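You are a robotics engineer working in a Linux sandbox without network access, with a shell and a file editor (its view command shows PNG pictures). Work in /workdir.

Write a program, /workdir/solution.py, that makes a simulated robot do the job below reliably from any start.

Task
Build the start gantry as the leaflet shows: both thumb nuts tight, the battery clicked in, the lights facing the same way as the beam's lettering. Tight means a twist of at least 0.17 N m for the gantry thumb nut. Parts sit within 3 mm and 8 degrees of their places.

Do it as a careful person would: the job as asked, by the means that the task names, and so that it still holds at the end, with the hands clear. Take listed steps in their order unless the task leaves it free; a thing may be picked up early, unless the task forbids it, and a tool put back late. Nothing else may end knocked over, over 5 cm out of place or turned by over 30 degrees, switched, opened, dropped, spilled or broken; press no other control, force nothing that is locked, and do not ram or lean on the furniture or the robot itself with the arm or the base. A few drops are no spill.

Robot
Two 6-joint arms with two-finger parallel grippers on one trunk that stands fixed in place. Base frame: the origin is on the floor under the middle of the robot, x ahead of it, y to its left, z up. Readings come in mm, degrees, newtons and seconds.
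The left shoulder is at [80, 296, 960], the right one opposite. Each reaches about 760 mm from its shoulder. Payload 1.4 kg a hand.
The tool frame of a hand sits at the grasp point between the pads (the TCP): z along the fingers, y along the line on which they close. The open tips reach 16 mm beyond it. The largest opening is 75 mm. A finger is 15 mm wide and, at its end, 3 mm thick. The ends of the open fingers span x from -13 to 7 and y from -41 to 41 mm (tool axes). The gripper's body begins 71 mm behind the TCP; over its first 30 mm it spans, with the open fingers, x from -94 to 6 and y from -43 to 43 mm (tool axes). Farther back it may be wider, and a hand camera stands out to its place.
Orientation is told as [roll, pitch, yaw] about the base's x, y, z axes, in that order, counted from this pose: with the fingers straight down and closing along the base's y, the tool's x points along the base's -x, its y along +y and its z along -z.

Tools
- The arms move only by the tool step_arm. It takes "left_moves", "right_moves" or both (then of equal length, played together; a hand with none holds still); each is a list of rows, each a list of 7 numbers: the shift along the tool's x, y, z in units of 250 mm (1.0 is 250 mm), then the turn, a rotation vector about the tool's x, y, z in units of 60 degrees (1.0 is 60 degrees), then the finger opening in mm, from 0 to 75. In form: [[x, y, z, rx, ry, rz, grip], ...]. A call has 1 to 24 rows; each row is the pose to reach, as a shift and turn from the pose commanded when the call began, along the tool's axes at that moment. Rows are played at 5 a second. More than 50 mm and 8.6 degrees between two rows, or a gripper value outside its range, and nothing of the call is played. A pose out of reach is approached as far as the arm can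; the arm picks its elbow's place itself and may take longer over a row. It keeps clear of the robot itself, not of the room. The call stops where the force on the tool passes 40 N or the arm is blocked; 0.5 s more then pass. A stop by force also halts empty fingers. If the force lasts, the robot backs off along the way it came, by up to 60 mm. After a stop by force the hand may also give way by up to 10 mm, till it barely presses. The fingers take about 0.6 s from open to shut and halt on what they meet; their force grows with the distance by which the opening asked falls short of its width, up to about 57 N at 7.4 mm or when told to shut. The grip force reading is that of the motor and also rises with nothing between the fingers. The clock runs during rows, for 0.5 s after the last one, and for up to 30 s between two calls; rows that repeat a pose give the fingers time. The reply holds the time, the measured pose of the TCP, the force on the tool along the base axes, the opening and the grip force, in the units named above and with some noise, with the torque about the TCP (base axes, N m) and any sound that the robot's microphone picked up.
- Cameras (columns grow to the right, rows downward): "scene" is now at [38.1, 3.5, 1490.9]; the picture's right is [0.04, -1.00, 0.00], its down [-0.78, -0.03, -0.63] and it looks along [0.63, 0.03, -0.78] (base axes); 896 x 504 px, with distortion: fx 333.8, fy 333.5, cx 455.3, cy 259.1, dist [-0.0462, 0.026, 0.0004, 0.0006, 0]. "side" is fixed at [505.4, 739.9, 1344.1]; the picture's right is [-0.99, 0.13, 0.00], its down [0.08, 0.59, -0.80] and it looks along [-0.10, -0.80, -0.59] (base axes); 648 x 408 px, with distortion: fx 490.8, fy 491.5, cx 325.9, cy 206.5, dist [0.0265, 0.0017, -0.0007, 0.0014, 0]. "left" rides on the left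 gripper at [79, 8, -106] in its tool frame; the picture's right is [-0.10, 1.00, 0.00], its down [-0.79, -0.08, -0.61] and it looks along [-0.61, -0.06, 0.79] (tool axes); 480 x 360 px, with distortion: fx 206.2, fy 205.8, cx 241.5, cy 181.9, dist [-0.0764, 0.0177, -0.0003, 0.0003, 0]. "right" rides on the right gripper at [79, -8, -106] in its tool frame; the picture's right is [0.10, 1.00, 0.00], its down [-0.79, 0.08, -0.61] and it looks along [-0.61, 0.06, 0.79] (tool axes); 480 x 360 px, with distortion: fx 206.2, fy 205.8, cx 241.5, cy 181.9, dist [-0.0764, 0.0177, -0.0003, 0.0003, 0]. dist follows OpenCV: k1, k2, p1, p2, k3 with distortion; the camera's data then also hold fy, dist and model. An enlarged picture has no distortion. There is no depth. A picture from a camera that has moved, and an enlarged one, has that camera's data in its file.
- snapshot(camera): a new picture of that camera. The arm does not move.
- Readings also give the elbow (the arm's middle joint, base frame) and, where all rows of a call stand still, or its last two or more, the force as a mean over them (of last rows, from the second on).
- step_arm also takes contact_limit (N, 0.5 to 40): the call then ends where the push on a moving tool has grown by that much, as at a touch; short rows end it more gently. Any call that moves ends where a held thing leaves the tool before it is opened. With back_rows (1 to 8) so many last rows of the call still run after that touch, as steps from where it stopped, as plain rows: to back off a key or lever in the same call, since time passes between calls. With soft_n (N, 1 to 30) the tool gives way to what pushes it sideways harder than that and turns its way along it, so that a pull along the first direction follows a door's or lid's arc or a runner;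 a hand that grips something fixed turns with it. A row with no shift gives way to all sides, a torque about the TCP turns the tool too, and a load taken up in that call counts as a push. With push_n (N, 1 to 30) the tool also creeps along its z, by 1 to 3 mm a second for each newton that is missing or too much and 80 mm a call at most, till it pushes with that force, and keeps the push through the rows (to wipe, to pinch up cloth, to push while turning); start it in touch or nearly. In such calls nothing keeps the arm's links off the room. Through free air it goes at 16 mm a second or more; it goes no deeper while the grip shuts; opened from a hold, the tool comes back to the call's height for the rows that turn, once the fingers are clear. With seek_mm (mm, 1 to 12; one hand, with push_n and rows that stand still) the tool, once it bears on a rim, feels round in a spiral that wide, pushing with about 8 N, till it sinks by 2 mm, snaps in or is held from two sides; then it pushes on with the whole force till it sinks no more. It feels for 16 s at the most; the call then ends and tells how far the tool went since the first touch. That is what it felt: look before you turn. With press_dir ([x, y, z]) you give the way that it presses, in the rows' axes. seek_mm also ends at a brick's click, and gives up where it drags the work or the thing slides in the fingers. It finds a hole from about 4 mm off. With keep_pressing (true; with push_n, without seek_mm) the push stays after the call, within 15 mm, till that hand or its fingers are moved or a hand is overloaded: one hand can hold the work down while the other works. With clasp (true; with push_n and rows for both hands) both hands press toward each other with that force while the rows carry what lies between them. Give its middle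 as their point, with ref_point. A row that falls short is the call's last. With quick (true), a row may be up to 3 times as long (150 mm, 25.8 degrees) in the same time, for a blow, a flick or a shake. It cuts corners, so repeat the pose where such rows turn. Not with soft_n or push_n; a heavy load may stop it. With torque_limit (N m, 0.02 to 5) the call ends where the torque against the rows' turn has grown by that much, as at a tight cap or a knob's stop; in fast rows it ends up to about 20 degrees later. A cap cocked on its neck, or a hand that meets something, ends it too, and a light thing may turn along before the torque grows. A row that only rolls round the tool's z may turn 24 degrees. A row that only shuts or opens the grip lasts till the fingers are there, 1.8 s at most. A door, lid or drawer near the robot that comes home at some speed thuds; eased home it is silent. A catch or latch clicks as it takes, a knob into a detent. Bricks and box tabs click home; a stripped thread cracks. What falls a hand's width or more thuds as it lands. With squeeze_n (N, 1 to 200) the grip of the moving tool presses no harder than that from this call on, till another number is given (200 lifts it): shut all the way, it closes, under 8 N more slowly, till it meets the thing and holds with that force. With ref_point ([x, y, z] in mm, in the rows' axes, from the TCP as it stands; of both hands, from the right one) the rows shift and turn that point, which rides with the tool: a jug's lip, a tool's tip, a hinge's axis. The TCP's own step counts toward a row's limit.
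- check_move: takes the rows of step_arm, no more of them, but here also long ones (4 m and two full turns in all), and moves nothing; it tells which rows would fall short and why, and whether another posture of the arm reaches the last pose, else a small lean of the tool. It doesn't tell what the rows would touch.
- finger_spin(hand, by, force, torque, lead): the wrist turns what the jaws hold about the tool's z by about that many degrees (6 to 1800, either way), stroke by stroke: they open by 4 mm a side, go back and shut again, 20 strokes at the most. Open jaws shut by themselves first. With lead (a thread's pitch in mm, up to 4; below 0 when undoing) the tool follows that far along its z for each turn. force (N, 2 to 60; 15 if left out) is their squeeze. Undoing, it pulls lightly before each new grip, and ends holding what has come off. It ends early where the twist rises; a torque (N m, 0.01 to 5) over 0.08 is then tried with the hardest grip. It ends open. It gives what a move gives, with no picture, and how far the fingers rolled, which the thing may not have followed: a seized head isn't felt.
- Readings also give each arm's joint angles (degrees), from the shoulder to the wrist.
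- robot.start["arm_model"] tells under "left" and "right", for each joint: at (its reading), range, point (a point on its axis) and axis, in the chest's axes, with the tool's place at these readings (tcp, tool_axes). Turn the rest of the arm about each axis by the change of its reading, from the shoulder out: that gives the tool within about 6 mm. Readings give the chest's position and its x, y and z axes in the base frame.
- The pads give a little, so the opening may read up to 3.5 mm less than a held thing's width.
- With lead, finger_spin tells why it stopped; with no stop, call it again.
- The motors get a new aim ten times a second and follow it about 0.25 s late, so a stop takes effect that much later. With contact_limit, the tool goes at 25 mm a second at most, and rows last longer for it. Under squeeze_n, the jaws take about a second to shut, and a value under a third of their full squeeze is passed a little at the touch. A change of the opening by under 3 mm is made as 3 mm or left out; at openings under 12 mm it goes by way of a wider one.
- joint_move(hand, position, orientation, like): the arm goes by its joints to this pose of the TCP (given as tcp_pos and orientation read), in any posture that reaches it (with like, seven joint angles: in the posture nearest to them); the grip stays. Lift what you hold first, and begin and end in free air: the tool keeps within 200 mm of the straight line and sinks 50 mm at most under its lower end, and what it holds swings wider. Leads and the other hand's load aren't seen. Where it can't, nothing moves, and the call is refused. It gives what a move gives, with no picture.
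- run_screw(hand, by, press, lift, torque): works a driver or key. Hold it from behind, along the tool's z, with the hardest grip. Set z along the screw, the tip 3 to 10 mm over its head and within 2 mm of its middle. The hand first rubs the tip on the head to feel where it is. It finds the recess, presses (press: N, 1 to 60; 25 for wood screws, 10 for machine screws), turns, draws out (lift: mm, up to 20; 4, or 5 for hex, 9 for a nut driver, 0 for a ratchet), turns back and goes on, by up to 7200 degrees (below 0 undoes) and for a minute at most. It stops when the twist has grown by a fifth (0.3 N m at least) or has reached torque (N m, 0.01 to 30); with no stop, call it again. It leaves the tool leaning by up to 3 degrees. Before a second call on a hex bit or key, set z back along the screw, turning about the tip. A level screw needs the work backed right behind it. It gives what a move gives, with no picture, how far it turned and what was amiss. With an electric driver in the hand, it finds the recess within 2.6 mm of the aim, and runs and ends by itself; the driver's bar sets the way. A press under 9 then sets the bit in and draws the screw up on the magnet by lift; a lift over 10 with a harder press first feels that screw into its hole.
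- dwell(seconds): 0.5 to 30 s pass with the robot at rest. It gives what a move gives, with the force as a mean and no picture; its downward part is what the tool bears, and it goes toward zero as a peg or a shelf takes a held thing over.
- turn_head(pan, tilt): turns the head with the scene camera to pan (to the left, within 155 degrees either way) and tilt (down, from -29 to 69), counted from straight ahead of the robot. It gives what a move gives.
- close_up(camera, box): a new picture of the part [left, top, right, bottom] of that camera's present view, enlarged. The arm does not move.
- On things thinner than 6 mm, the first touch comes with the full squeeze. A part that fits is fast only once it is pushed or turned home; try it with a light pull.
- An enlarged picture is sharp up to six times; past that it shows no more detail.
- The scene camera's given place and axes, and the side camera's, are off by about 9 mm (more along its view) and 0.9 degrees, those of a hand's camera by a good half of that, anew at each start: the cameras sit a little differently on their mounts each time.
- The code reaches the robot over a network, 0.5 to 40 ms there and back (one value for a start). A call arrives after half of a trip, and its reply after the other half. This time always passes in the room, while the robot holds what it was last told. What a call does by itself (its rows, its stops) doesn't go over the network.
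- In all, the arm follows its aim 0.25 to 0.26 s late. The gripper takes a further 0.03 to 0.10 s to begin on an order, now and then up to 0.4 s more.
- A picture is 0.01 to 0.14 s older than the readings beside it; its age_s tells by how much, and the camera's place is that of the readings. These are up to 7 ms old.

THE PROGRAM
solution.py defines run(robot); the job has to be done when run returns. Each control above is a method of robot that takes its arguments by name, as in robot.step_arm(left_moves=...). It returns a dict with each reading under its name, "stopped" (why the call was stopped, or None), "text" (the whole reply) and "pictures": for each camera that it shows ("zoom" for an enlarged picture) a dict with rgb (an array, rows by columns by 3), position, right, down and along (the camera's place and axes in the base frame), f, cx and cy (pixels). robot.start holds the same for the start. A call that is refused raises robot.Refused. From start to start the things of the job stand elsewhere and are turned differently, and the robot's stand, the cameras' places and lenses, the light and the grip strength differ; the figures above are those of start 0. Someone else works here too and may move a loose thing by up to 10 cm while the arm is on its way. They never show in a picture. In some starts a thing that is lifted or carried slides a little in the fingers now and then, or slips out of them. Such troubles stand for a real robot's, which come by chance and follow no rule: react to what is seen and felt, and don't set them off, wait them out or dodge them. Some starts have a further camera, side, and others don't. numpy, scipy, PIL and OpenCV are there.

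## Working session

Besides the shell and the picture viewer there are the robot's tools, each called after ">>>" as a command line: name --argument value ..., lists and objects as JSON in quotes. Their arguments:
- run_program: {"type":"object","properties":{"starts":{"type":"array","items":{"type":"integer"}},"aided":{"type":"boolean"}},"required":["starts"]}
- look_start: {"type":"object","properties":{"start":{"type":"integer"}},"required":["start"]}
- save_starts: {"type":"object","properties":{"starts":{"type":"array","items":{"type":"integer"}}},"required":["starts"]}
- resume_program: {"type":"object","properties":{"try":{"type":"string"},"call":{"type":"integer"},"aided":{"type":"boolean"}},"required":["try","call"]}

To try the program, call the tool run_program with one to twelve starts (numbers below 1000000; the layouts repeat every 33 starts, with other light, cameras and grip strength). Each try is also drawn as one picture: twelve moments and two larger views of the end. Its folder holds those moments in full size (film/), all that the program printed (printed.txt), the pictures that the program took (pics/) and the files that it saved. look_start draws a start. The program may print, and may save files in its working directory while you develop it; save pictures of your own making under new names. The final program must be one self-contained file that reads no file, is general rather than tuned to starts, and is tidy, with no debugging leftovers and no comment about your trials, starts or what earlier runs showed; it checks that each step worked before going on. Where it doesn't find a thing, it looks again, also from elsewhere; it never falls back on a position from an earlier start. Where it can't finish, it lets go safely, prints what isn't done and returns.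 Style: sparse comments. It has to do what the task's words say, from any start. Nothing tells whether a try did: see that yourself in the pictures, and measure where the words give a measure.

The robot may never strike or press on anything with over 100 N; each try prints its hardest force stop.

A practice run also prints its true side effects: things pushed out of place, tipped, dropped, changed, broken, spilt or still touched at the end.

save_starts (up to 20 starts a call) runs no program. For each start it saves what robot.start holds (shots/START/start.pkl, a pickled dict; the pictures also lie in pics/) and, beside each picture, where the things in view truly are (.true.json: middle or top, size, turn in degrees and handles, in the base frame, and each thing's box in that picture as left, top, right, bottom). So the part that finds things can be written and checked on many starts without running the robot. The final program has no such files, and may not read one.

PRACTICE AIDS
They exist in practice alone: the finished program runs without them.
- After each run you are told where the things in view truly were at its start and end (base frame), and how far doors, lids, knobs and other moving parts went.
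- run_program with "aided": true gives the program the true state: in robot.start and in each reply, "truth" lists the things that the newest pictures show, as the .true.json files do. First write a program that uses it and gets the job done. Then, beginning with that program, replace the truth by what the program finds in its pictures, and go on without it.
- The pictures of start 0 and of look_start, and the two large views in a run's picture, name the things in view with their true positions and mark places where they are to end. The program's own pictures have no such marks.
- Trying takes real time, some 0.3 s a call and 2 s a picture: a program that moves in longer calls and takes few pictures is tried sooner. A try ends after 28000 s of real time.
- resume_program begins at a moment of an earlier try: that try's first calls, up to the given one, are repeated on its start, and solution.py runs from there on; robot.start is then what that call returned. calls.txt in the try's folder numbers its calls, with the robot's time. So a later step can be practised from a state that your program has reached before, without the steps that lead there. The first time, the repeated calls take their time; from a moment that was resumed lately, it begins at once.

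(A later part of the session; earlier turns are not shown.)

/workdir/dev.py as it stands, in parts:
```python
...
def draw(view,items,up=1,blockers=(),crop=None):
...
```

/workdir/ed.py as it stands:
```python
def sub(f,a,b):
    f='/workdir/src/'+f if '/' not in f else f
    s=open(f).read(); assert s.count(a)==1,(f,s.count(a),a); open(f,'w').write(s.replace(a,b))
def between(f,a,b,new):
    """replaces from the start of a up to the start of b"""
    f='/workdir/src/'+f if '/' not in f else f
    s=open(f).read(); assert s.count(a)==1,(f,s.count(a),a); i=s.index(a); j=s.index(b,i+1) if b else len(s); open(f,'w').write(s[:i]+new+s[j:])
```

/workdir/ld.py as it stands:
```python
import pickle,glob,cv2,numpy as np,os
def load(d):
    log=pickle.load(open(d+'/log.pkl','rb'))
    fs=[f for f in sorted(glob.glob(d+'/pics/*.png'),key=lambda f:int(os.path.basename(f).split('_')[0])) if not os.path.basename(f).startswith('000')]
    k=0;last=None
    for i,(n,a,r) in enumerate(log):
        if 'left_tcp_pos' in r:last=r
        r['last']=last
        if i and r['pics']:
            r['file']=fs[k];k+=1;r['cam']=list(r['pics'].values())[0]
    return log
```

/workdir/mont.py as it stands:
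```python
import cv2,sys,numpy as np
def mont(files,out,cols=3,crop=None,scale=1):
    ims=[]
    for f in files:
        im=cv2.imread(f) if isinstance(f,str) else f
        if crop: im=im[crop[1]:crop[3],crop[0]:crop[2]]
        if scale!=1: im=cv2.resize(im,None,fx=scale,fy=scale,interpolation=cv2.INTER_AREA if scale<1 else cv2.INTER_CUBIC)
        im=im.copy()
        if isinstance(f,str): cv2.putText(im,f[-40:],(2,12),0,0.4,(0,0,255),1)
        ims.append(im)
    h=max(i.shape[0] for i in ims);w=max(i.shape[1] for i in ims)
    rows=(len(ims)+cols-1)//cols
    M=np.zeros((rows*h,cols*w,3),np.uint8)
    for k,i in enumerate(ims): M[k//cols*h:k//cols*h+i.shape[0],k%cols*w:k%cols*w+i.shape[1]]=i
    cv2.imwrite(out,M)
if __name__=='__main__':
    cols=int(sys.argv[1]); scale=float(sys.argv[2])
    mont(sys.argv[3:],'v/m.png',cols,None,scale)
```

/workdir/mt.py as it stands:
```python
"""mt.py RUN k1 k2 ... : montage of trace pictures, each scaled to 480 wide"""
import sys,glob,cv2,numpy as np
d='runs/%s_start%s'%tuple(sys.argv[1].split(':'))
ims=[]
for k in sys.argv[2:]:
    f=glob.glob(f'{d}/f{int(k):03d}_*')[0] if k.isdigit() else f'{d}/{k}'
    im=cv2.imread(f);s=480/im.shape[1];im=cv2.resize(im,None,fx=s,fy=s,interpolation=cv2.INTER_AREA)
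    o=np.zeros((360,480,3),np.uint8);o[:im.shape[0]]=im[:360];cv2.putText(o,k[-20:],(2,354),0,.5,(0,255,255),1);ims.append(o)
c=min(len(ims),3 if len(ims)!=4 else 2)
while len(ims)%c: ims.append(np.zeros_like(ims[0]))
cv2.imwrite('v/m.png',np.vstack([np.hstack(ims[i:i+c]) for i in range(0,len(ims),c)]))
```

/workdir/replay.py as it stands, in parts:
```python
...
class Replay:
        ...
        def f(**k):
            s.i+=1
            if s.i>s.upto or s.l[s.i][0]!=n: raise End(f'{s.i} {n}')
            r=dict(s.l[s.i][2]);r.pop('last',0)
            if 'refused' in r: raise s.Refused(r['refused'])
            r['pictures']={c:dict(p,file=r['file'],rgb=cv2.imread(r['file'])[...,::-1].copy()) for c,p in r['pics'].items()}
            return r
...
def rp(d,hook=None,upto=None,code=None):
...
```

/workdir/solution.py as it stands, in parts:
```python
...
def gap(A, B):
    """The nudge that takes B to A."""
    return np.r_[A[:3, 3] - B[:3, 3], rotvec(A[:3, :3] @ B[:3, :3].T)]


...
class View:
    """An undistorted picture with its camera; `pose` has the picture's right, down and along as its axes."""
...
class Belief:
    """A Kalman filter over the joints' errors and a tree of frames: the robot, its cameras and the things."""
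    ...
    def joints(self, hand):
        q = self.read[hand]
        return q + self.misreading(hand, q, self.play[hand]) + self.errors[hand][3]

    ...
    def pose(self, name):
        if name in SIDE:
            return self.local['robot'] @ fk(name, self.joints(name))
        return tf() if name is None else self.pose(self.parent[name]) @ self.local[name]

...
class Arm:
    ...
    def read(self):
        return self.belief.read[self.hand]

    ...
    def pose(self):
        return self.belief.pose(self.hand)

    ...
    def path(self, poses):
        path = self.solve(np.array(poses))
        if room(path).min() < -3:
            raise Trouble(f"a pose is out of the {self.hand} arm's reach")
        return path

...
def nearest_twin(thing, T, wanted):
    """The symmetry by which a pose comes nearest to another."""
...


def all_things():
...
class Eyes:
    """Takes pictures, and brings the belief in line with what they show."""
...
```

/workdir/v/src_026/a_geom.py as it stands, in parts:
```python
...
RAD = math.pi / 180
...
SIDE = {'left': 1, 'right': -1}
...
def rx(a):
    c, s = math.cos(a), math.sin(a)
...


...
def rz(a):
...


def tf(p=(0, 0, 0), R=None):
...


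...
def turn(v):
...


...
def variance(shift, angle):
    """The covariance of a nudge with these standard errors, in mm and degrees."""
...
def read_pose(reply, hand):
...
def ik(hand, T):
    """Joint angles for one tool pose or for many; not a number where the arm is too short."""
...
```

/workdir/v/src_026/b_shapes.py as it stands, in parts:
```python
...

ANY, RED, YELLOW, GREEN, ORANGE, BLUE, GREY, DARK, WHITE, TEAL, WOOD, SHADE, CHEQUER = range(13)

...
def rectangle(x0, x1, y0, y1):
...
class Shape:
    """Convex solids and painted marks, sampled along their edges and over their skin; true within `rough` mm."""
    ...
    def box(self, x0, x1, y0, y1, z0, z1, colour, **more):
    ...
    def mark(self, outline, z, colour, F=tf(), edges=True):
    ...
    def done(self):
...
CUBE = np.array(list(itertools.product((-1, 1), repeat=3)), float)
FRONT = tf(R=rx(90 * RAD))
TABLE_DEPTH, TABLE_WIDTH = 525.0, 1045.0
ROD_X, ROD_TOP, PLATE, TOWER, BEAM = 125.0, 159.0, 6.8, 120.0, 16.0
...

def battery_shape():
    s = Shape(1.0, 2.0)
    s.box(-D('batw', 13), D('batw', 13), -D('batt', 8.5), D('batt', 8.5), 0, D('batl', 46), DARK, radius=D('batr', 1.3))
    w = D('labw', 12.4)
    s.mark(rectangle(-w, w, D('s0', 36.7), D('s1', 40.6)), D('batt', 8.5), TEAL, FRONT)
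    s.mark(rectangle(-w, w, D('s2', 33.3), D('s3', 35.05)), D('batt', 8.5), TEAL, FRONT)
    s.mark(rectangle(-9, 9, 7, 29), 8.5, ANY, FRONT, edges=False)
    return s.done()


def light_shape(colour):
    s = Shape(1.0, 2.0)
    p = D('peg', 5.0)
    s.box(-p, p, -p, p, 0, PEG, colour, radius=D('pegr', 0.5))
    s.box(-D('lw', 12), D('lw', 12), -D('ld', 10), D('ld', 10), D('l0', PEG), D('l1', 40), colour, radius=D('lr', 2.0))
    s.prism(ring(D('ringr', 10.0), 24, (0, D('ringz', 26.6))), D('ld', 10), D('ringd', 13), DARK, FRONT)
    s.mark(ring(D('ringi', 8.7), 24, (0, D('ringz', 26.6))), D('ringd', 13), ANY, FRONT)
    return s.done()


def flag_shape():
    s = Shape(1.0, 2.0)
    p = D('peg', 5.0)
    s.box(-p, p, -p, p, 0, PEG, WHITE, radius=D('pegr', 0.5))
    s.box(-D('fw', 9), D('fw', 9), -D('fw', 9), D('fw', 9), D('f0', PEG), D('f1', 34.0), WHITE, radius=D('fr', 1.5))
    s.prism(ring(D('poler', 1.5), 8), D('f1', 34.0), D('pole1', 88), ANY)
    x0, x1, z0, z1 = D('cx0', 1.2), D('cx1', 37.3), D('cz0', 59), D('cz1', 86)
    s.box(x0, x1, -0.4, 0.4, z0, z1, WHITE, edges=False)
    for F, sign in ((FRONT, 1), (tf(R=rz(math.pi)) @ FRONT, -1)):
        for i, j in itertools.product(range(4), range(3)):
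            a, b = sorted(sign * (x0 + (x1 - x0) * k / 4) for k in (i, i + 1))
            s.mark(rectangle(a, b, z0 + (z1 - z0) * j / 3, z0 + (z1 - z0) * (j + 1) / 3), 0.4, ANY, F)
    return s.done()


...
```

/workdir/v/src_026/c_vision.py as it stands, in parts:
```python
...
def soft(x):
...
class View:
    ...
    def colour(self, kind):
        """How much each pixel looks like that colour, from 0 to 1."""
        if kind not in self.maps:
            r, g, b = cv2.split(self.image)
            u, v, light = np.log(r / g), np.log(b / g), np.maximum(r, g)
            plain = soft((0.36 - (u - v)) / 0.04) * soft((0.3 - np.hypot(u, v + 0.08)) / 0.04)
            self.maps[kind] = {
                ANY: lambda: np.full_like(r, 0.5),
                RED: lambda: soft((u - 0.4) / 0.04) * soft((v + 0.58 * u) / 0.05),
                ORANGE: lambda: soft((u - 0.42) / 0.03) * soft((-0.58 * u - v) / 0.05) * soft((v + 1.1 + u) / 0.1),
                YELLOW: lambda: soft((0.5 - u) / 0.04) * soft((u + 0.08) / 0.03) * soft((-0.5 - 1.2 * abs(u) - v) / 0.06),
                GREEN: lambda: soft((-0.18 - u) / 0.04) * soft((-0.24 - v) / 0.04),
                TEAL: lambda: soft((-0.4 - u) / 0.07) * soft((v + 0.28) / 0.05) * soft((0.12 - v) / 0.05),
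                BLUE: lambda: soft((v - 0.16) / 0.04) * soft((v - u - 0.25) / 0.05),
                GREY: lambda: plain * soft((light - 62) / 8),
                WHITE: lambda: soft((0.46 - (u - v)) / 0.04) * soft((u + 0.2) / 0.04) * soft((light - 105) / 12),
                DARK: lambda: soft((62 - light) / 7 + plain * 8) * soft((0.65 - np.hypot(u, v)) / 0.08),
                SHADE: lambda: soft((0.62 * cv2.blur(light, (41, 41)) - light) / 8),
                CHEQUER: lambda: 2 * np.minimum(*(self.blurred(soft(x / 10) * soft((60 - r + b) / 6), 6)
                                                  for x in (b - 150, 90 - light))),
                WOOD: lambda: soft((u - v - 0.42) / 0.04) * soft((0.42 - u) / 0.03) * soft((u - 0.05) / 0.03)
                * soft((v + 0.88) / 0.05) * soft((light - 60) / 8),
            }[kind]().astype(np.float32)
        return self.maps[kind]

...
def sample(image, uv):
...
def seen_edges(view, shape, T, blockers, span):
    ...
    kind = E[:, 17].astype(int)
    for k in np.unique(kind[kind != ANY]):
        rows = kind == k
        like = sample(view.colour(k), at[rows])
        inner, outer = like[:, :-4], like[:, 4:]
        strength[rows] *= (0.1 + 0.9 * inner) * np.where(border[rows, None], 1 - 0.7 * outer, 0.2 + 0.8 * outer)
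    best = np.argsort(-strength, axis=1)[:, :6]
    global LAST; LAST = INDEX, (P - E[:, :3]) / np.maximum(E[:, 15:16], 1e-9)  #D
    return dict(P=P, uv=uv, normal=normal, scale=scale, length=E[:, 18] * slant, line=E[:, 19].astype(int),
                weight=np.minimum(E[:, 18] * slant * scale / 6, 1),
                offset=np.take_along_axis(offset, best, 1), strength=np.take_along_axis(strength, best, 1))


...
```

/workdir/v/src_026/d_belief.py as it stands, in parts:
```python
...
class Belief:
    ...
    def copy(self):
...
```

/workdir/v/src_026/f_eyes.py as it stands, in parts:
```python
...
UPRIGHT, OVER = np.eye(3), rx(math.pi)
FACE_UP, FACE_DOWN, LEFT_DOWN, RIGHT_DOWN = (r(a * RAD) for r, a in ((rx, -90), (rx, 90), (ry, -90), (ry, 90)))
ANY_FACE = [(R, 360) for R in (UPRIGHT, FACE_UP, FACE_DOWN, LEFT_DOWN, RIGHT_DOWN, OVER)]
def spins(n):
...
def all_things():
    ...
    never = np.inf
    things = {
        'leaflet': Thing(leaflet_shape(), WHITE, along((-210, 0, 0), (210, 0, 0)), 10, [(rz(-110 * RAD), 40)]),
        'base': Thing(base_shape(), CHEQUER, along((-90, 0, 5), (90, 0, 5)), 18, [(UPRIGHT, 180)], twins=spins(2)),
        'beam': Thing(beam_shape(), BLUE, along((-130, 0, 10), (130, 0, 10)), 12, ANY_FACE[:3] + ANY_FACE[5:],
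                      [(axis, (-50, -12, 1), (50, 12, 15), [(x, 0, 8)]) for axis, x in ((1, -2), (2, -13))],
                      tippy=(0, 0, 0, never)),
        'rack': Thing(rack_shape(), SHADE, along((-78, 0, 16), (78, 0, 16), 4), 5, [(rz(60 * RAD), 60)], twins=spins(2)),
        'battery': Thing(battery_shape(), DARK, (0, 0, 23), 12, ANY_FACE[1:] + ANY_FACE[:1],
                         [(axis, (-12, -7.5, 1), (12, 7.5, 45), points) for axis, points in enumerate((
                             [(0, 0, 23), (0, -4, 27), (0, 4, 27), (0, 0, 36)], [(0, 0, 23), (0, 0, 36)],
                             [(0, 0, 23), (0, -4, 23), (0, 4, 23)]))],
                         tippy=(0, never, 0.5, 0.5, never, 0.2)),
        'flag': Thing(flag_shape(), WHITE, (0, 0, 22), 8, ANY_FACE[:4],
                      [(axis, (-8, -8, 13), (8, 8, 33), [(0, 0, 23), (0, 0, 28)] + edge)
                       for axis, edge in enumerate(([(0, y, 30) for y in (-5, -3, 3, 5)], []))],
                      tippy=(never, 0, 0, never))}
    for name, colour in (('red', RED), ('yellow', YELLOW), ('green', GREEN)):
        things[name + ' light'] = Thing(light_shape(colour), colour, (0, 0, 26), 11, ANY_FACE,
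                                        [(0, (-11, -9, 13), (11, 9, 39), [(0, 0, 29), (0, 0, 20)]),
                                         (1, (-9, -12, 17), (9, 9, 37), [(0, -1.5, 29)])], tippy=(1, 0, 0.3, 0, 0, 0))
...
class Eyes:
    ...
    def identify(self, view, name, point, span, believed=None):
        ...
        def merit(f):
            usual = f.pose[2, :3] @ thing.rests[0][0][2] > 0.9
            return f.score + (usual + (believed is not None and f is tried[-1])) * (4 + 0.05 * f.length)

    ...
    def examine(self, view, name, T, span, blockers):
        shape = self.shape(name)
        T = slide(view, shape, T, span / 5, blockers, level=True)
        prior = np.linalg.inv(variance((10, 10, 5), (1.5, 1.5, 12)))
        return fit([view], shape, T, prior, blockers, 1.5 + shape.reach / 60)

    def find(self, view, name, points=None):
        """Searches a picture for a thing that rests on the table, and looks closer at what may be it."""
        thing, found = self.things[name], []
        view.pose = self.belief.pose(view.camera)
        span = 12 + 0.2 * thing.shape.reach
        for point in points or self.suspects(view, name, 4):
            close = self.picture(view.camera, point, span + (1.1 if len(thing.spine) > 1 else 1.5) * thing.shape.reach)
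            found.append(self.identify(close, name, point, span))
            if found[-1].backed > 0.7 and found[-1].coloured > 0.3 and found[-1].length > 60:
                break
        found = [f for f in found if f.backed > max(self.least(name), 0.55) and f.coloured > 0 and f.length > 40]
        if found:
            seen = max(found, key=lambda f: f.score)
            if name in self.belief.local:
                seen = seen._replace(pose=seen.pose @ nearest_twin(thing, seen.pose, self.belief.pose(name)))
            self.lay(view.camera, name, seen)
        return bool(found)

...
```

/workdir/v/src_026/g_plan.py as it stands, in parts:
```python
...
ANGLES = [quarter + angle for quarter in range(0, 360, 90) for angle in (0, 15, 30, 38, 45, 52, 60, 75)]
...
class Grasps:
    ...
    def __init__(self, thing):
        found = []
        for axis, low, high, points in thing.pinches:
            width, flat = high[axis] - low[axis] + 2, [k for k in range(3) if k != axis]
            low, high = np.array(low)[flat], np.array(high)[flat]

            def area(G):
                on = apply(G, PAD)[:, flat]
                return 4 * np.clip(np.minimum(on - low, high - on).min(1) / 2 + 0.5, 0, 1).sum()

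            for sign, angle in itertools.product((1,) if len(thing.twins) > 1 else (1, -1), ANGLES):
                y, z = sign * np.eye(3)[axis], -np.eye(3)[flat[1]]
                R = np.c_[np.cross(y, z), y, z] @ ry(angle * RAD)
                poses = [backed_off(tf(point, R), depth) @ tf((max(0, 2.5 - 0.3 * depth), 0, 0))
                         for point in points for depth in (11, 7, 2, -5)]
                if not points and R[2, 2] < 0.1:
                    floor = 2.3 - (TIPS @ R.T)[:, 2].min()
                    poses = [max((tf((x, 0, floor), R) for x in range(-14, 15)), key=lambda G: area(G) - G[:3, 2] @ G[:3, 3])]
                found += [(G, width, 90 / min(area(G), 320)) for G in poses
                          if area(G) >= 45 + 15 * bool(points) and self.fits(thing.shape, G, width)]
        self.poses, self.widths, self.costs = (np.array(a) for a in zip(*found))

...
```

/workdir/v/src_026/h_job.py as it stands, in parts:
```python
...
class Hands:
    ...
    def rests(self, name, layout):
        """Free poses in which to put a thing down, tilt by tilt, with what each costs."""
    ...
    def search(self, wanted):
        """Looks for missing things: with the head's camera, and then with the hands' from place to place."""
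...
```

```bash
cd /workdir && cat > t45.py <<'EOF'
from dev import *
import sys
d,i0,h=sys.argv[1],int(sys.argv[2]),sys.argv[3]
l=pickle.load(open(f'runs/{d}/log.pkl','rb'))
aim={x:read_pose(l[0][2],x) for x in SIDE};last=l[0][2]
for i,(n,k,r) in enumerate(l[1:],1):
    if n=='joint_move' and 'refused' not in r: aim[k['hand']]=read_pose({k['hand']+'_tcp_pos':k['position'],k['hand']+'_orientation':k['orientation']},k['hand'])
    if n=='step_arm' and 'refused' not in r:
      for x in SIDE:
        if x+'_moves' in k:
            R=np.array(k[x+'_moves']);P=[aim[x]@tf(y[:3]*250,turn(y[3:6]*60*RAD)) for y in R]
            if x==h and i==i0:
                for j,T in enumerate(P): print(j+1,(ik(h,T)/RAD).round(1),T[:3,3].round())
                print(r['text'][:900], last['t'])
            aim[x]=read_pose(r,x) if r['stopped'] else P[-1]
    if 'left_tcp_pos' in r: last=r
EOF
python3 t45.py 026_start45 936 left; grep -i "hardest" -r runs/026_start45/*.txt | head
```

```text
1 [-6.2 24.5 21.3 19.3  5.5 -6.7] [464. 267. 830.]
2 [-6.2 21.4 19.2 24.5  5.5 -6.7] [462. 267. 856.]
3 [-10.6  26.2  12.1  30.    8.2 -11.3] [470. 239. 853.]
4 [-14.3  28.6   5.   35.6   9.7 -14.8] [480. 210. 867.]
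5 [-18.1  30.9  -2.1  41.2  11.3 -18.4] [486. 181. 881.]
6 [-21.9  33.3  -9.2  46.8  12.9 -21.9] [488. 151. 895.]
7 [-25.7  35.7 -16.3  52.3  14.5 -25.4] [487. 121. 909.]
8 [-29.5  38.1 -23.4  57.9  16.1 -28.9] [482.  91. 923.]
9 [-33.3  40.5 -30.5  63.5  17.7 -32.4] [473.  63. 937.]
10 [-37.   42.9 -37.6  69.1  19.3 -35.9] [461.  36. 950.]
11 [-40.8  45.2 -44.6  74.6  20.8 -39.5] [446.  10. 963.]
12 [-44.6  47.6 -51.7  80.2  22.4 -43. ] [428. -13. 975.]
13 [-48.4  50.  -58.8  85.8  24.  -46.5] [407. -33. 987.]
14 [-47.8  45.8 -49.5  78.2  23.  -45.4] [412. -35. 981.]
15 [-47.8  44.  -42.3  72.9  23.  -45.4] [412. -35. 964.]
16 [-47.8  42.2 -35.1  67.5  23.  -45.4] [410. -33. 946.]
17 [-47.8  42.2 -35.1  67.5  23.  -45.4] [410. -33. 946.]
18 [-47.8  42.2 -35.1  67.5  23.  -45.4] [410. -33. 946.]
19 [-47.8  43.4 -36.   68.6  23.  -45.4] [409. -32. 940.]
t: 1173.3
left_tcp_pos: [402.0, -28.0, 940.2]
left_orientation: [7.2, -24.2, -2.3]
left_contact_force: [-3.8, 4.8, -2.1]
left_moment: [-0.04, -0.06, -0.03]
left_width: 25.2
left_finger_force: 58.2
left_joint angles: [48.0, 43.7, 0.0, 53.3, 70.9, 112.3, 44.8]
left_elbow: [194.9, 150.0, 1150.9]
right_tcp_pos: [237.2, -354.0, 999.8]
right_orientation: [2.5, -17.8, -21.8]
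right_contact_force: [0.4, 0.0, -1.0]
right_moment: [0.0, 0.0, -0.02]
right_width: 39.2
right_finger_force: 0.1
right_joint angles: [-19.0, -25.8, 0.0, 119.5, 68.5, 88.4, 2.7]
right_elbow: [-29.9, -269.0, 1197.9]
left joints allow a turn about the tool's z of: [170.0, -70.0]
chest position: [-0.1, 0.1, 960.1]
chest axes: [[1.0, 0.0, 0.0], [0.0, 1.0, 0.0], [0.0, 0.0, 1.0]]
head pan, tilt: [0.1, 56.1]
stops so far: 1, the hardest at 40 N
stopped in row 18 (left hand): the force on the tool passed its limit at 40 N (the readin 1168.9
```

```bash
cd /workdir && python3 mt.py 026:33 309 313 315 320 324 336
```

```text
(no output)
```

View /workdir/v/m.png

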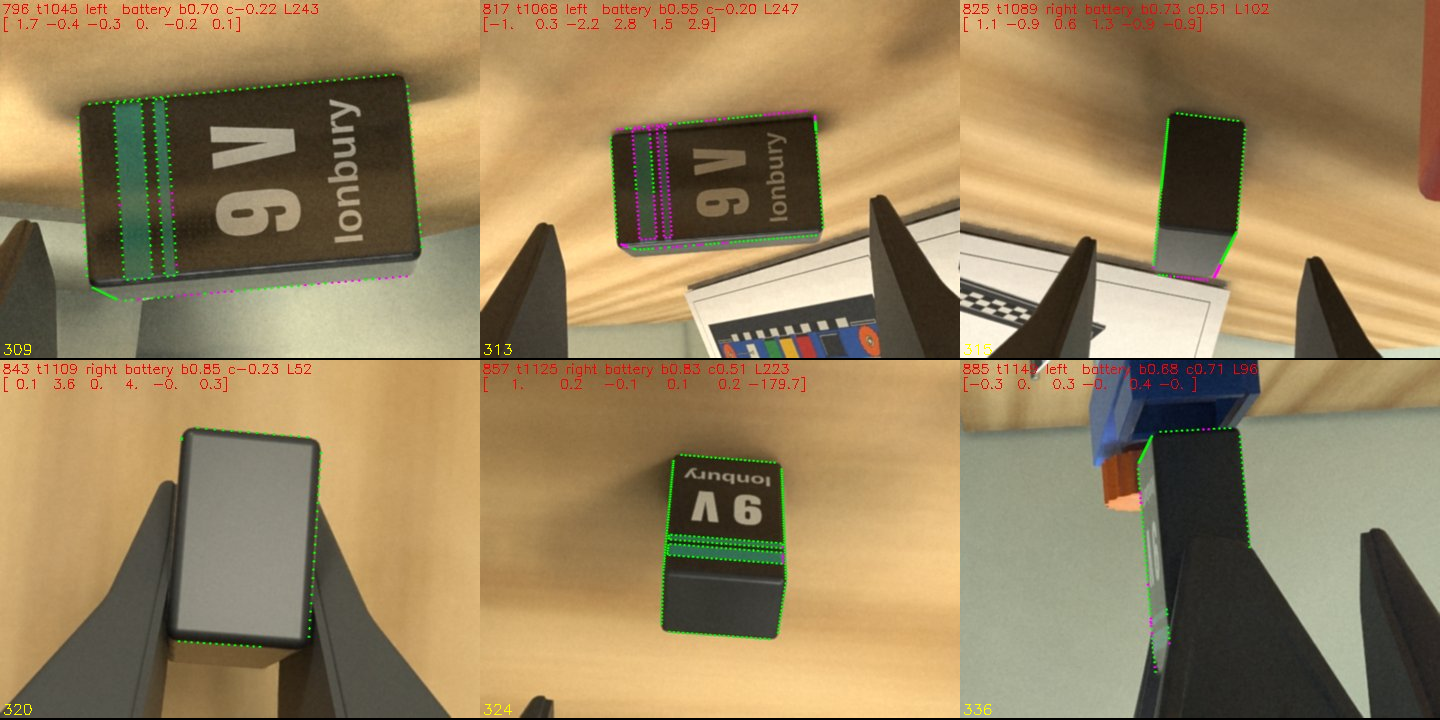

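```bash
cd /workdir && cat dev.py | head -30 && cat > t46.py <<'EOF'
"""t46.py RUN_startS NAME: dump the state at each measure/identify of NAME"""
import sys,pickle,copy,numpy as np
from replay import rp
d,part=sys.argv[1],sys.argv[2]
out=[]
def hook(g):
    E=g['Eyes']; pic=E.picture
    def picture(s,*a,**k):
        v=pic(s,*a,**k); v.rec=s.robot.log[-1][2]; v.wood0=v.wood; return v
    E.picture=picture
    for fn in ('measure','identify'):
        def wrap(f,fn=fn):
            def w(s,views,name,*a,**k):
                if name.startswith(part):
                    vs=views if fn=='measure' else [views]
                    out.append(dict(fn=fn,name=name,a=copy.deepcopy(a),k=copy.deepcopy(k),n=len(s.robot.log),k0=getattr(s,'k',0)+1,belief=copy.deepcopy(s.belief.__dict__),known=list(s.known),
                        width={h:x.width for h,x in s.arms.items()},views=[(v.camera,v.rec['file'],v.rec['pics']['zoom'],v.wood0) for v in vs]))
                return f(s,views,name,*a,**k)
            return w
        setattr(E,fn,wrap(getattr(E,fn)))
    E.trace=lambda s,*a: setattr(s,'k',getattr(s,'k',0)+1)
rp('runs/'+d,hook)
pickle.dump(out,open(f'v/set_{d}_{part}.pkl','wb'));print(d,len(out))
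EOF
(python3 t46.py 026_start33 battery; python3 t46.py 026_start36 battery) & (python3 t46.py 026_start45 battery; python3 t46.py 026_start39 battery); wait
```

```text
import pickle,glob,os,sys,json,time
DIM={}
def D(n,v): return DIM.setdefault(n,v)
for f in sorted(glob.glob('/workdir/src/*.py')): exec(compile(open(f).read(),f,'exec'))
from ld import load
from mont import mont
np.set_printoptions(precision=2,suppress=True,linewidth=200)
def campose(c):
    U,_,V=np.linalg.svd(np.array([c['right'],c['down'],c['along']]).T);return tf(c['position'],U@V)
def mkview(r,pose=None):
    c=dict(r['cam']);c['rgb']=cv2.imread(r['file'])[...,::-1].copy()
    if 'dist' in c:
        K=np.array([[c['f'],0,c['cx']],[0,c['fy'],c['cy']],[0,0,1]]);K2=K.copy();K2[1,1]=c['f'];c['rgb']=cv2.undistort(c['rgb'],K,np.array(c['dist'],float),None,K2)
    return View(c,campose(c) if pose is None else pose,(195,158,104))
def draw(view,items,up=1,blockers=(),crop=None):
    im=np.clip(view.image[...,::-1],0,255).astype(np.uint8).copy()
    if up!=1: im=cv2.resize(im,None,fx=up,fy=up,interpolation=cv2.INTER_CUBIC)
    al=[]
    for shape,T in items:
        e=seen_edges(view,shape,T,blockers,.5)
        if e is None: continue
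        b=edge_terms(view,e,T,.2)[3]
        for (u,v),k in zip((e['uv']+.5)*up-.5,b): cv2.circle(im,(int(u*16),int(v*16)),14,(0,255,0) if k>.5 else (255,0,255),-1,cv2.LINE_AA,4)
        al.append(e['uv']*up)
    if crop and al:
        al=np.vstack(al);c=(al.min(0)+al.max(0))/2;x=int(np.clip(c[0]-crop[0]/2,0,max(0,im.shape[1]-crop[0])));y=int(np.clip(c[1]-crop[1]/2,0,max(0,im.shape[0]-crop[1])));im=im[y:y+crop[1],x:x+crop[0]]
    return im
def shapes():
    return {'gantry base':base_shape(),'gantry beam':beam_shape(),'truss tower':tower_shape(),'gantry thumb nut':nut_shape(),'block battery':battery_shape(),'red start light':light_shape(RED),'yellow start light':light_shape(YELLOW),'green start light':light_shape(GREEN),'chequered flag':flag_shape()}
def nearest_truth(r,th,name):
The gantry is built.
t 1436 cpu 112
026_start33 48
The gantry is built.
t 1506 cpu 117
026_start45 46
replay ended at 182 step_arm
026_start36 1
Could not go on: the battery does not lie as expected.
Not done: battery, red light, green light, yellow light, flag.
t 1434 cpu 254
026_start39 284
```

```bash
cd /workdir && cat >> replay.py <<'EOF'
def rp_from(d,ck,fn,hook=None,upto=None,code=None):
    """replays from a checkpoint; fn(builder) does the work"""
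    r=Replay(d,upto);g={'__name__':'x'};exec(compile(open(code or d+'/solution.py').read(),'solution.py','exec'),g)
    g['Log'].save=lambda s:None
    if hook: hook(g)
    ck=os.path.abspath(glob.glob(f'{d}/ck{ck:04d}_*')[0]);here=os.getcwd();os.makedirs('/workdir/v/rp',exist_ok=True);os.chdir('/workdir/v/rp');[os.remove(f) for f in glob.glob('*')]
    log,j=g['resumed'](r,ck);r.i=log.before;g['J']=j
    try: fn(j)
    except End as e: print('replay ended at',e)
    finally: os.chdir(here)
    return g
EOF
sed -i "s#^rp('runs/'+d,hook)#from replay import rp_from\nif len(sys.argv)>3: rp_from('runs/'+d,int(sys.argv[3]),lambda j:j.persist(j.step,part),hook,upto=int(sys.argv[4]))\nelse: rp('runs/'+d,hook)#" t46.py && python3 t46.py 026_start36 battery 773 850
cat > t47.py <<'EOF'
"""t47.py setfile..: re-evaluates dumped measure/identify calls with the current src"""
from dev import *
import types
things=all_things()
SC=np.array([1,1,1,RAD,RAD,RAD])
def run1(o,show=False):
    b=Belief();b.__dict__.update(copy.deepcopy(o['belief']))
    e=Eyes.__new__(Eyes);e.belief=b;e.things=things;e.known=list(o['known']);e.phantoms=[];e.surprise=0
    e.arms={h:types.SimpleNamespace(width=w,q=b.joints(h)) for h,w in o['width'].items()}
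    vs=[]
    for cam,f,p,wood in o['views']:
        v=View(dict(p,rgb=cv2.imread(f)[...,::-1].copy()),b.pose(cam),wood);v.camera=cam;vs.append(v)
    got=[];e.trace=lambda views,name,best,bl,*a:got.append((best,bl))
    T0=b.pose(o['name'])if o['name'] in b.local else None
    r=getattr(e,o['fn'])(vs if o['fn']=='measure' else vs[0],o['name'],*o['a'],**o['k'])
    if not got: return None
    f,bl=got[-1]
    off=gap(f.pose@nearest_twin(things[o['name']],f.pose,T0),T0)/SC if T0 is not None else 0*SC
    return f,off,r if o['fn']=='measure' else 'id',vs[0],bl
if __name__=='__main__':
  for s in sys.argv[1:]:
    s,_,lim=s.partition(':');print(s)
    for o in pickle.load(open(f'v/set_{s}.pkl','rb'))[:int(lim or 99)]:
        x=run1(o)
        if x: f,off,r,v,_=x;print(f"f{o['k0']:03d} {v.camera[:5]} b{f.backed:.2f} c{f.coloured:.2f} L{f.length:.0f} {off.round(1)} {r}")
EOF
python3 t47.py 026_start33_battery 026_start36_battery 026_start45_battery 026_start39_battery:30 > v/before.txt; wc -l v/before.txt
```

```text
replay ended at 851 close_up
026_start36 32
160 v/before.txt
```

```bash
cd /workdir && cat ed.py && python3 - <<'EOF'
from ed import *
sub('a_geom',"ANY, RED, YELLOW, GREEN, ORANGE, BLUE, GREY, DARK, WHITE, TEAL, WOOD, SHADE, CHEQUER = range(13)","x") if 0 else 0
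EOF
grep -n "range(13)" src/*.py
```

```text
def sub(f,a,b):
    f='/workdir/src/'+f if '/' not in f else f
    s=open(f).read(); assert s.count(a)==1,(f,s.count(a),a); open(f,'w').write(s.replace(a,b))
def between(f,a,b,new):
    """replaces from the start of a up to the start of b"""
    f='/workdir/src/'+f if '/' not in f else f
    s=open(f).read(); assert s.count(a)==1,(f,s.count(a),a); i=s.index(a); j=s.index(b,i+1) if b else len(s); open(f,'w').write(s[:i]+new+s[j:])
src/b_shapes.py:5:ANY, RED, YELLOW, GREEN, ORANGE, BLUE, GREY, DARK, WHITE, TEAL, WOOD, SHADE, CHEQUER = range(13)
```

```bash
cd /workdir && python3 - <<'EOF'
from ed import *
sub('b_shapes.py',"DARK, WHITE, TEAL, WOOD, SHADE, CHEQUER = range(13)","DARK, GLOSSY, WHITE, TEAL, WOOD, SHADE, CHEQUER = range(14)")
between('b_shapes.py',"def battery_shape():","def light_shape",'''def battery_shape():
    s = Shape(1.0, 2.0)
    s.box(-13, 13, -8.5, 8.5, 0, 46, GLOSSY, radius=1.3)
    for F in (FRONT, BACK):
        for stripe in ((33.3, 35.05), (36.7, 40.6)):
            s.mark(rectangle(-12.4, 12.4, *stripe), 8.5, TEAL, F)
    return s.done()


''')
sub('b_shapes.py',"FRONT = tf(R=rx(90 * RAD))\n","FRONT, BACK = tf(R=rx(90 * RAD)), tf(R=rz(math.pi) @ rx(90 * RAD))\n")
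sub('b_shapes.py',"((FRONT, 1), (tf(R=rz(math.pi)) @ FRONT, -1))","((FRONT, 1), (BACK, -1))")
sub('c_vision.py',"                SHADE: lambda","                GLOSSY: lambda: np.maximum(soft((78 - light) / 8) * soft((0.75 - np.hypot(u, v)) / 0.08), 0.75 * plain),\n                SHADE: lambda")
sub('c_vision.py','''    return dict(P=P, uv=uv, normal=normal, scale=scale, length=E[:, 18] * slant, line=E[:, 19].astype(int),
                weight=np.minimum(E[:, 18] * slant * scale / 6, 1),
''','''    length = E[:, 18] * slant
    if (kind == TEAL).any():  # glare washes the battery's stripes out
        length *= 1 - 0.95 * (kind == TEAL) * sample(view.colour(WHITE), uv[None])[0]
    return dict(P=P, uv=uv, normal=normal, scale=scale, length=length, line=E[:, 19].astype(int),
                weight=np.minimum(length * scale / 6, 1),
''')
sub('f_eyes.py',"12, ANY_FACE[1:] + ANY_FACE[:1],\n","12,\n                         [(FACE_UP, 360), (LEFT_DOWN, 360), (UPRIGHT, 180), (OVER, 180)],\n")
sub('f_eyes.py',"                         tippy=(0, never, 0.5, 0.5, never, 0.2)),","                         spins(2), (0, 0.5, 0.2, never)),")
sub('f_eyes.py',"usual = f.pose[2, :3] @ thing.rests[0][0][2] > 0.9","usual = ((f.pose @ thing.twins)[:, 2, :3] @ thing.rests[0][0][2]).max() > 0.9")
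sub('f_eyes.py',"variance((10, 10, 5), (1.5, 1.5, 12))","variance((10, 10, 2.5), (1.5, 1.5, 12))")
sub('f_eyes.py',"f.coloured > 0 and f.length > 40]","f.coloured > 0 and f.length > 55]")
sub('g_plan.py',"            for sign, angle in itertools.product((1,) if len(thing.twins) > 1 else (1, -1), ANGLES):","            signs = (1,) if thing.twins[:, axis, axis].min() < -0.99 else (1, -1)\n            for sign, angle in itertools.product(signs, ANGLES):")
EOF
python3 t47.py 026_start33_battery 026_start36_battery 026_start45_battery 026_start39_battery:30 > v/after.txt; python3 - <<'EOF'
a=open('/workdir/v/before.txt').read().splitlines();b=open('/workdir/v/after.txt').read().splitlines()
import re
print(len(a),len(b))
for x,y in zip(a,b):
    if x.startswith('026'): print(x);continue
    f=lambda s:(float(re.search(r' b([\d.]+)',s)[1]),float(re.search(r' c([-\d.]+)',s)[1]),[float(v) for v in s[s.index('[')+1:s.index(']')].split()],s.split()[-1])
    p,q=f(x),f(y)
    if abs(p[0]-q[0])>.06 or p[3]!=q[3] or max(abs(u-v) for u,v in zip(p[2],q[2]))>1.5 or q[1]<.15: print(' '.join(x.split()),'->',' '.join(y.split()[2:]))
EOF
```

```text
160 160
026_start33_battery
f006 scene b0.59 c-0.00 L119 [0. 0. 0. 0. 0. 0.] id -> b0.42 c0.10 L141 [0. 0. 0. 0. 0. 0.] id
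f049 scene b0.70 c0.39 L207 [-14.1 12.4 3.8 -61.3 -65.3 4.8] id -> b0.77 c0.35 L187 [-15. 12.1 4.7 -61.3 -65.2 4.9] id
f054 scene b0.70 c0.38 L207 [ 0.4 -0. -0.6 -0.4 0.3 -0.2] id -> b0.77 c0.35 L187 [-0.2 -0.3 0.1 -0.4 0.4 -0.2] id
f059 scene b0.70 c0.39 L207 [ 0.6 0. -0.8 -0.4 0.3 -0.2] id -> b0.77 c0.35 L187 [-0. -0.2 -0.1 -0.4 0.4 -0.3] id
f313 left b0.55 c-0.20 L247 [-1. 0.3 -2.2 2.8 1.5 2.9] id -> b0.62 c0.20 L245 [-1.2 1. -0.6 0. 0. 1.7] id
f315 right b0.73 c0.51 L102 [ 1.1 -0.9 0.6 1.3 -0.9 -0.9] id -> b0.85 c0.73 L101 [ 1.6 -0.6 -0.5 0.7 0. -0.9] id
f319 right b0.73 c0.73 L57 [ 0.2 -0.1 -0.3 -0.6 0.9 -0.2] True -> b0.83 c0.88 L57 [ 0. -0.1 -0.2 -0.1 0.2 -0.2] True
f320 right b0.85 c-0.23 L52 [ 0.1 3.6 0. 4. -0. 0.3] True -> b0.75 c0.37 L57 [-0.1 -0.1 0.3 -0.8 0.2 0.1] True
f324 right b0.83 c0.51 L223 [ 1. 0.2 -0.1 0.1 0.2 -179.7] id -> b0.85 c0.59 L223 [ 1. 0.2 -0. 0.1 -0.1 0.3] id
f344 left b0.65 c0.65 L96 [ 0.1 0.1 -0.1 0. 0.2 -0. ] True -> b0.76 c0.32 L93 [ 0.1 0.1 -0.1 0. 0.2 -0. ] True
f348 left b0.65 c0.65 L95 [-0.1 -0. 0.6 0. 0.1 -0. ] True -> b0.73 c0.32 L79 [-0.1 0. 0. -0. 0.1 -0. ] True
026_start36_battery
f014 left b0.46 c-0.84 L86 [ -4.2 29.5 33.5 -68.6 -67.8 71.8] id -> b0.77 c0.28 L155 [-0.6 -0.7 0.5 0.2 0.2 0.2] id
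f015 left b0.52 c-0.50 L246 [-0.6 -0.7 0.8 0.1 0.1 0.2] False -> b0.76 c0.28 L155 [-0.6 -0.7 0.5 0.1 0.1 0.2] True
f016 left b0.89 c-0.52 L23 [-49.2 100.8 -8.4 40.7 101.6 101.2] id -> b0.75 c-0.49 L9 [-46.8 106.4 -8.4 69.7 68.5 68.2] id
f017 left b0.00 c0.00 L0 [291.2 -94. 37.5 -64.4 76.4 -76.9] id -> b0.32 c0.43 L46 [272.6 -81.8 -8.2 89.7 0.9 -0.2] id
f018 left b0.42 c-0.84 L89 [ -5.9 28.1 -12.1 67.5 -67.8 -68.7] id -> b0.40 c0.01 L81 [ 1.3 30.3 36.4 -71.5 -66.8 68.6] id
f019 left b0.00 c0.00 L0 [ 295.3 -118.8 -0. -0. 0.2 179.7] id -> b0.56 c0.33 L61 [ 269. -101.4 4.4 -126.9 -1.4 -127.1] id
f021 left b0.42 c-0.91 L89 [ 0.8 27.2 -13.1 67.5 71. 68. ] id -> b0.76 c0.28 L155 [-1.9 -1.4 0.3 0.4 0.2 0.3] id
f022 left b0.51 c-0.50 L246 [-1.9 -1.3 0.7 0.5 0.5 0.2] False -> b0.77 c0.28 L155 [-1.9 -1.4 0.4 0.5 0.4 0.3] True
f023 left b0.41 c-0.88 L29 [-44.4 96.5 -9.6 82.7 -41.9 -42.5] id -> b0.76 c-0.40 L27 [-48.9 100.8 -8.9 85.1 -34.6 -35.3] id
f024 left b0.80 c-0.31 L47 [ -43. 94.9 0.1 69.7 -165.9 0.8] id -> b0.80 c-0.17 L46 [ -88.9 140.1 -0.2 0.6 -0.4 -134.9] id
f025 left b0.00 c0.00 L0 [290.1 -92.3 -8.7 73.8 62.6 61.6] id -> b0.31 c0.43 L49 [270.9 -72.6 37.6 -90.2 0.8 -1.3] id
f026 left b0.42 c-0.84 L90 [ -7.3 27.2 -12.8 67.6 -67.6 -68.3] id -> b0.76 c0.25 L152 [-1.9 -1.5 0.4 0.6 0.3 0.3] id
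f028 left b0.58 c-0.85 L103 [ -7.1 30.5 1.4 70.4 -65.7 -71.7] id -> b0.76 c0.28 L155 [-2. -1.3 0.6 0.5 0.3 0.4] id
f029 left b0.51 c-0.50 L245 [-2. -1.2 0.9 0.5 0.6 0.3] False -> b0.76 c0.28 L155 [-2. -1.3 0.6 0.4 0.5 0.3] True
f030 left b0.86 c-0.25 L25 [-51.7 101. 36.7 -85. 34.9 -35.4] id -> b0.72 c-0.60 L19 [-51.4 107.8 37.1 -89.5 -2.9 2.7] id
f031 left b0.00 c0.00 L0 [289.7 -86.3 37.3 -64.1 76.2 -77.3] id -> b0.30 c0.41 L45 [271.3 -69.2 37.5 -89.9 -0.4 0.1] id
f032 left b0.42 c-0.84 L91 [ -5.8 28.5 33. -72.2 68.8 -69.5] id -> b0.76 c0.25 L152 [-1.9 -1.5 0.4 0.6 0.4 0.4] id
f033 left b0.00 c0.00 L0 [ 294.1 -120. -0.2 -0.4 0.8 179.6] id -> b0.49 c0.30 L71 [ 268.6 -147.3 4. 2.9 -89.7 1. ] id
026_start45_battery
f006 scene b0.63 c0.22 L116 [0. 0. 0. 0. 0. 0.] id -> b0.51 c0.03 L127 [0. 0. 0. 0. 0. 0.] id
f060 left b0.28 c-0.19 L201 [ 29.1 -28.9 -2.7 -0.6 -0.1 -0.3] id -> b0.56 c0.10 L190 [-0. 0.1 0.2 -0.1 0.4 -0.1] id
f061 left b0.38 c-0.41 L115 [-141.3 129.9 -11.6 94.3 0.9 -57.3] id -> b0.41 c0.13 L132 [-153.3 133.1 -9.9 77.6 44. -10.2] id
f062 left b0.29 c0.54 L134 [-85.7 367. 0.9 85.9 157.7 0.8] id -> b0.20 c0.27 L203 [-101.2 363.5 5.1 51.6 94.2 -96.9] id
f063 left b0.44 c-0.42 L122 [-114.6 112.1 -6.8 6.7 99.9 76.9] id -> b0.49 c0.05 L136 [-116.3 116.5 37.2 -91.8 -16.4 -41.7] id
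f317 left b0.67 c0.48 L197 [-0.8 -1.6 -0.8 -0.1 0.2 -0.3] True -> b0.79 c0.64 L129 [-0.8 -1.5 -0.8 -0.1 0.2 -0.3] True
f318 left b0.50 c0.58 L179 [ 0.6 -0.3 -0.4 -0.1 -0.1 0. ] False -> b0.77 c0.63 L89 [ 0.5 -0.2 -0.3 -0.1 -0.1 0. ] True
f321 left b0.68 c0.49 L197 [ 0.4 -0.3 -0.3 -0.1 0.1 -0.2] True -> b0.78 c0.66 L130 [ 0.4 -0.3 -0.3 -0.1 0.1 -0.2] True
f322 left b0.45 c0.65 L174 [ 1.9 -0.1 -1.6 0.4 0.3 0.1] False -> b0.73 c0.65 L86 [ 1.2 0.9 -0.9 0.4 0.2 0.1] True
f325 left b0.65 c0.49 L194 [ 0.4 -0. -0.1 -0. 0. -0.2] True -> b0.76 c0.66 L124 [ 0.4 -0.1 -0.1 -0.1 0. -0.2] True
f326 left b0.49 c0.59 L178 [ 0.8 -0. -0. -0.1 -0.1 0.1] False -> b0.77 c0.64 L89 [ 0.8 -0. -0. -0.1 -0.1 0.1] True
f328 left b0.75 c0.58 L171 [ 2. -0.9 0.1 -0.1 -0.3 0.4] True -> b0.82 c0.74 L154 [ 2.2 -0.8 0. -0.1 -0.3 0.4] True
f329 left b0.60 c0.52 L159 [ 0.5 -1.4 0.3 -0.1 -0.3 -0.1] True -> b0.75 c0.63 L135 [ 0.8 -1.2 0.2 -0.1 -0.2 0. ] True
f330 left b0.74 c0.82 L117 [-0.1 -3.4 -1.8 -4. 4.8 -1. ] True -> b0.72 c0.67 L123 [ 0.4 -2.9 0.1 -0.1 -0.2 0. ] True
f331 left b0.85 c0.94 L109 [ 1.9 1.4 -1.3 -4.7 5.4 0.4] True -> b0.77 c0.84 L119 [ 1.9 1.4 0.1 -0.3 -0.6 -0. ] True
f334 left b0.82 c-0.15 L115 [ 0.2 -0.1 0.2 -7.5 -0.3 0.6] id -> b0.73 c0.46 L115 [ 0.1 -0.1 -0.1 -6.5 0.3 0.2] id
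f338 left b0.78 c0.67 L88 [-0.1 0.7 -1.1 0.2 -0. 0.2] True -> b0.85 c0.77 L89 [-0.1 0.7 -1.1 0.3 -0.1 0.2] True
f339 left b0.74 c0.66 L83 [ 0.1 -0.6 -0.8 0.1 0.6 -0.1] True -> b0.82 c0.64 L83 [-0.2 -0.6 -0.9 0. -0.1 -0.1] True
f350 left b0.84 c0.82 L235 [ 0.2 0. 0.1 0. 0.1 -0.1] True -> b0.79 c0.58 L237 [-1.9 0.2 0.6 0.1 1.1 -0.2] True
026_start39_battery
f326 left b0.68 c0.47 L244 [ 1.2 3.2 -1.4 -0.6 0.7 -0.2] id -> b0.80 c0.55 L244 [ 1.2 3.2 -1.4 -0.2 0.8 -0.2] id
f335 left b0.47 c-0.50 L243 [-0.8 -1.6 0.6 0. 0.5 -0.1] id -> b0.74 c0.29 L162 [-0.8 -1.6 0.4 0.3 0.6 -0. ] id
f336 left b0.62 c-0.48 L246 [-0.8 -1.5 0.6 0.3 0.4 0. ] False -> b0.74 c0.29 L163 [-0.7 -1.6 0.3 0.2 0.4 -0. ] True
f337 left b0.34 c-0.77 L86 [-14.5 28.8 35.8 -26.6 -96.6 68.6] id -> b0.71 c0.26 L160 [-0.6 -1.5 0.7 0.3 -0.1 0. ] id
f338 left b0.45 c0.60 L137 [-109. -33. -0.3 173.7 46. -1. ] id -> b0.27 c0.32 L242 [-109. -33. -0.3 0.9 -0.2 149.5] id
f339 left b0.48 c0.63 L140 [-142.1 12.8 -2.6 89.5 155.8 1.1] id -> b0.37 c0.22 L162 [-104.5 -19.4 4.4 22.6 -87.9 -24.2] id
f340 left b0.25 c0.46 L135 [ 151. 163.6 0. -179.2 16.5 0.5] id -> b0.28 c0.34 L193 [136.7 129.9 4.2 79.9 -47.3 45.9] id
f342 left b0.51 c-0.44 L243 [-2. 0.9 0.3 0.5 0.8 -0. ] id -> b0.74 c0.28 L168 [-2.1 1. 0.2 0.6 1.2 -0.1] id
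f343 left b0.65 c-0.46 L246 [-1.9 0.8 -0.2 0.5 0.8 -0. ] False -> b0.73 c0.28 L167 [-1.9 0.7 -0.5 0.4 0.8 -0.1] True
f344 left b0.34 c-0.75 L90 [-17.4 32.2 40. -93. 25.6 -70.3] id -> b0.71 c0.26 L167 [-2. 1. 0.4 0.7 0.7 -0. ] id
f345 left b0.45 c0.61 L137 [-109.5 -29.4 3.4 173.5 46.8 -0.4] id -> b0.26 c0.33 L242 [-109.9 -30.5 1.4 -0.3 1.9 149.7] id
f346 left b0.55 c0.62 L140 [-142.7 14. 1.4 -89.2 -155.7 -1. ] id -> b0.42 c0.16 L166 [-143. 18. 4.2 -51.7 -88.8 -91.5] id
f347 left b0.04 c-0.98 L52 [ -79.5 -161.2 -8.8 -52.2 111.1 121.8] id -> b0.45 c0.19 L94 [-143.5 -169.1 0.3 0.1 -0. -119.9] id
f348 left b0.03 c-0.98 L94 [ 29.2 8.7 -9.5 66.9 -70.6 66.8] id -> b0.28 c-0.52 L100 [ 38.8 7.5 -9.2 -0.4 -89. -0.3] id
f349 left b0.07 c-0.99 L136 [ 1.3 -0.1 -0.4 0.1 -0.2 0. ] False -> b0.09 c-0.64 L154 [ 1.3 -0.1 -0.5 0. -0.3 0.1] False
f350 left b0.80 c0.58 L195 [143.3 -11.5 -3.1 88.5 154.1 4.8] id -> b0.81 c0.66 L195 [143.2 -11.5 -1.8 -2.8 -4.1 120.1] id
f351 left b0.55 c-0.36 L243 [-1.4 -2.2 -0. -0.6 1.3 0.1] id -> b0.76 c0.31 L177 [-1.9 -2. 0.7 -0.7 3.4 -0.3] id
f352 left b0.72 c-0.44 L248 [ 1. -6.2 -7.4 -13.4 4. -1.7] False -> b0.75 c0.32 L178 [-1.6 -2. 0.2 -0.1 2. -0.1] True
f353 left b0.34 c-0.70 L84 [-16.9 27.9 35.7 -94.3 26.5 -72.8] id -> b0.74 c0.28 L179 [-1.9 -1.9 1.1 -0.7 3. -0.2] id
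f354 left b0.01 c-0.92 L35 [ -61.3 -159.4 5. -100.6 18.5 74.1] id -> b0.49 c0.23 L77 [-143.8 -172.7 0.2 1.5 2.5 -119.7] id
f355 left b0.34 c0.56 L141 [-97.4 -68.3 -0. 154.6 -87.1 1.6] id -> b0.24 c0.34 L234 [-143.4 -69.3 0.1 0.6 3.2 -119.8] id
```

```bash
cd /workdir && cat > t48.py <<'EOF'
from t47 import *
ims=[]
for a in sys.argv[1:]:
    s,k=a.split(':')
    o=[o for o in pickle.load(open(f'v/set_{s}.pkl','rb')) if o['k0']==int(k)][-1]
    f,off,r,v,bl=run1(o);im=draw(v,[(things[o['name']].shape,f.pose)],1,bl)
    cv2.putText(im,f'{k} b{f.backed:.2f} c{f.coloured:.2f} {off.round(1)}',(2,14),0,.45,(0,0,255),1);ims.append(cv2.resize(im,(480,360)))
while len(ims)%3: ims.append(0*ims[0])
cv2.imwrite('v/m.png',np.vstack([np.hstack(ims[i:i+3]) for i in range(0,len(ims),3)]))
EOF
python3 t48.py 026_start45_battery:350 026_start45_battery:334 026_start45_battery:60 026_start36_battery:19 026_start39_battery:349 026_start36_battery:1
```

```text
(no output)
```

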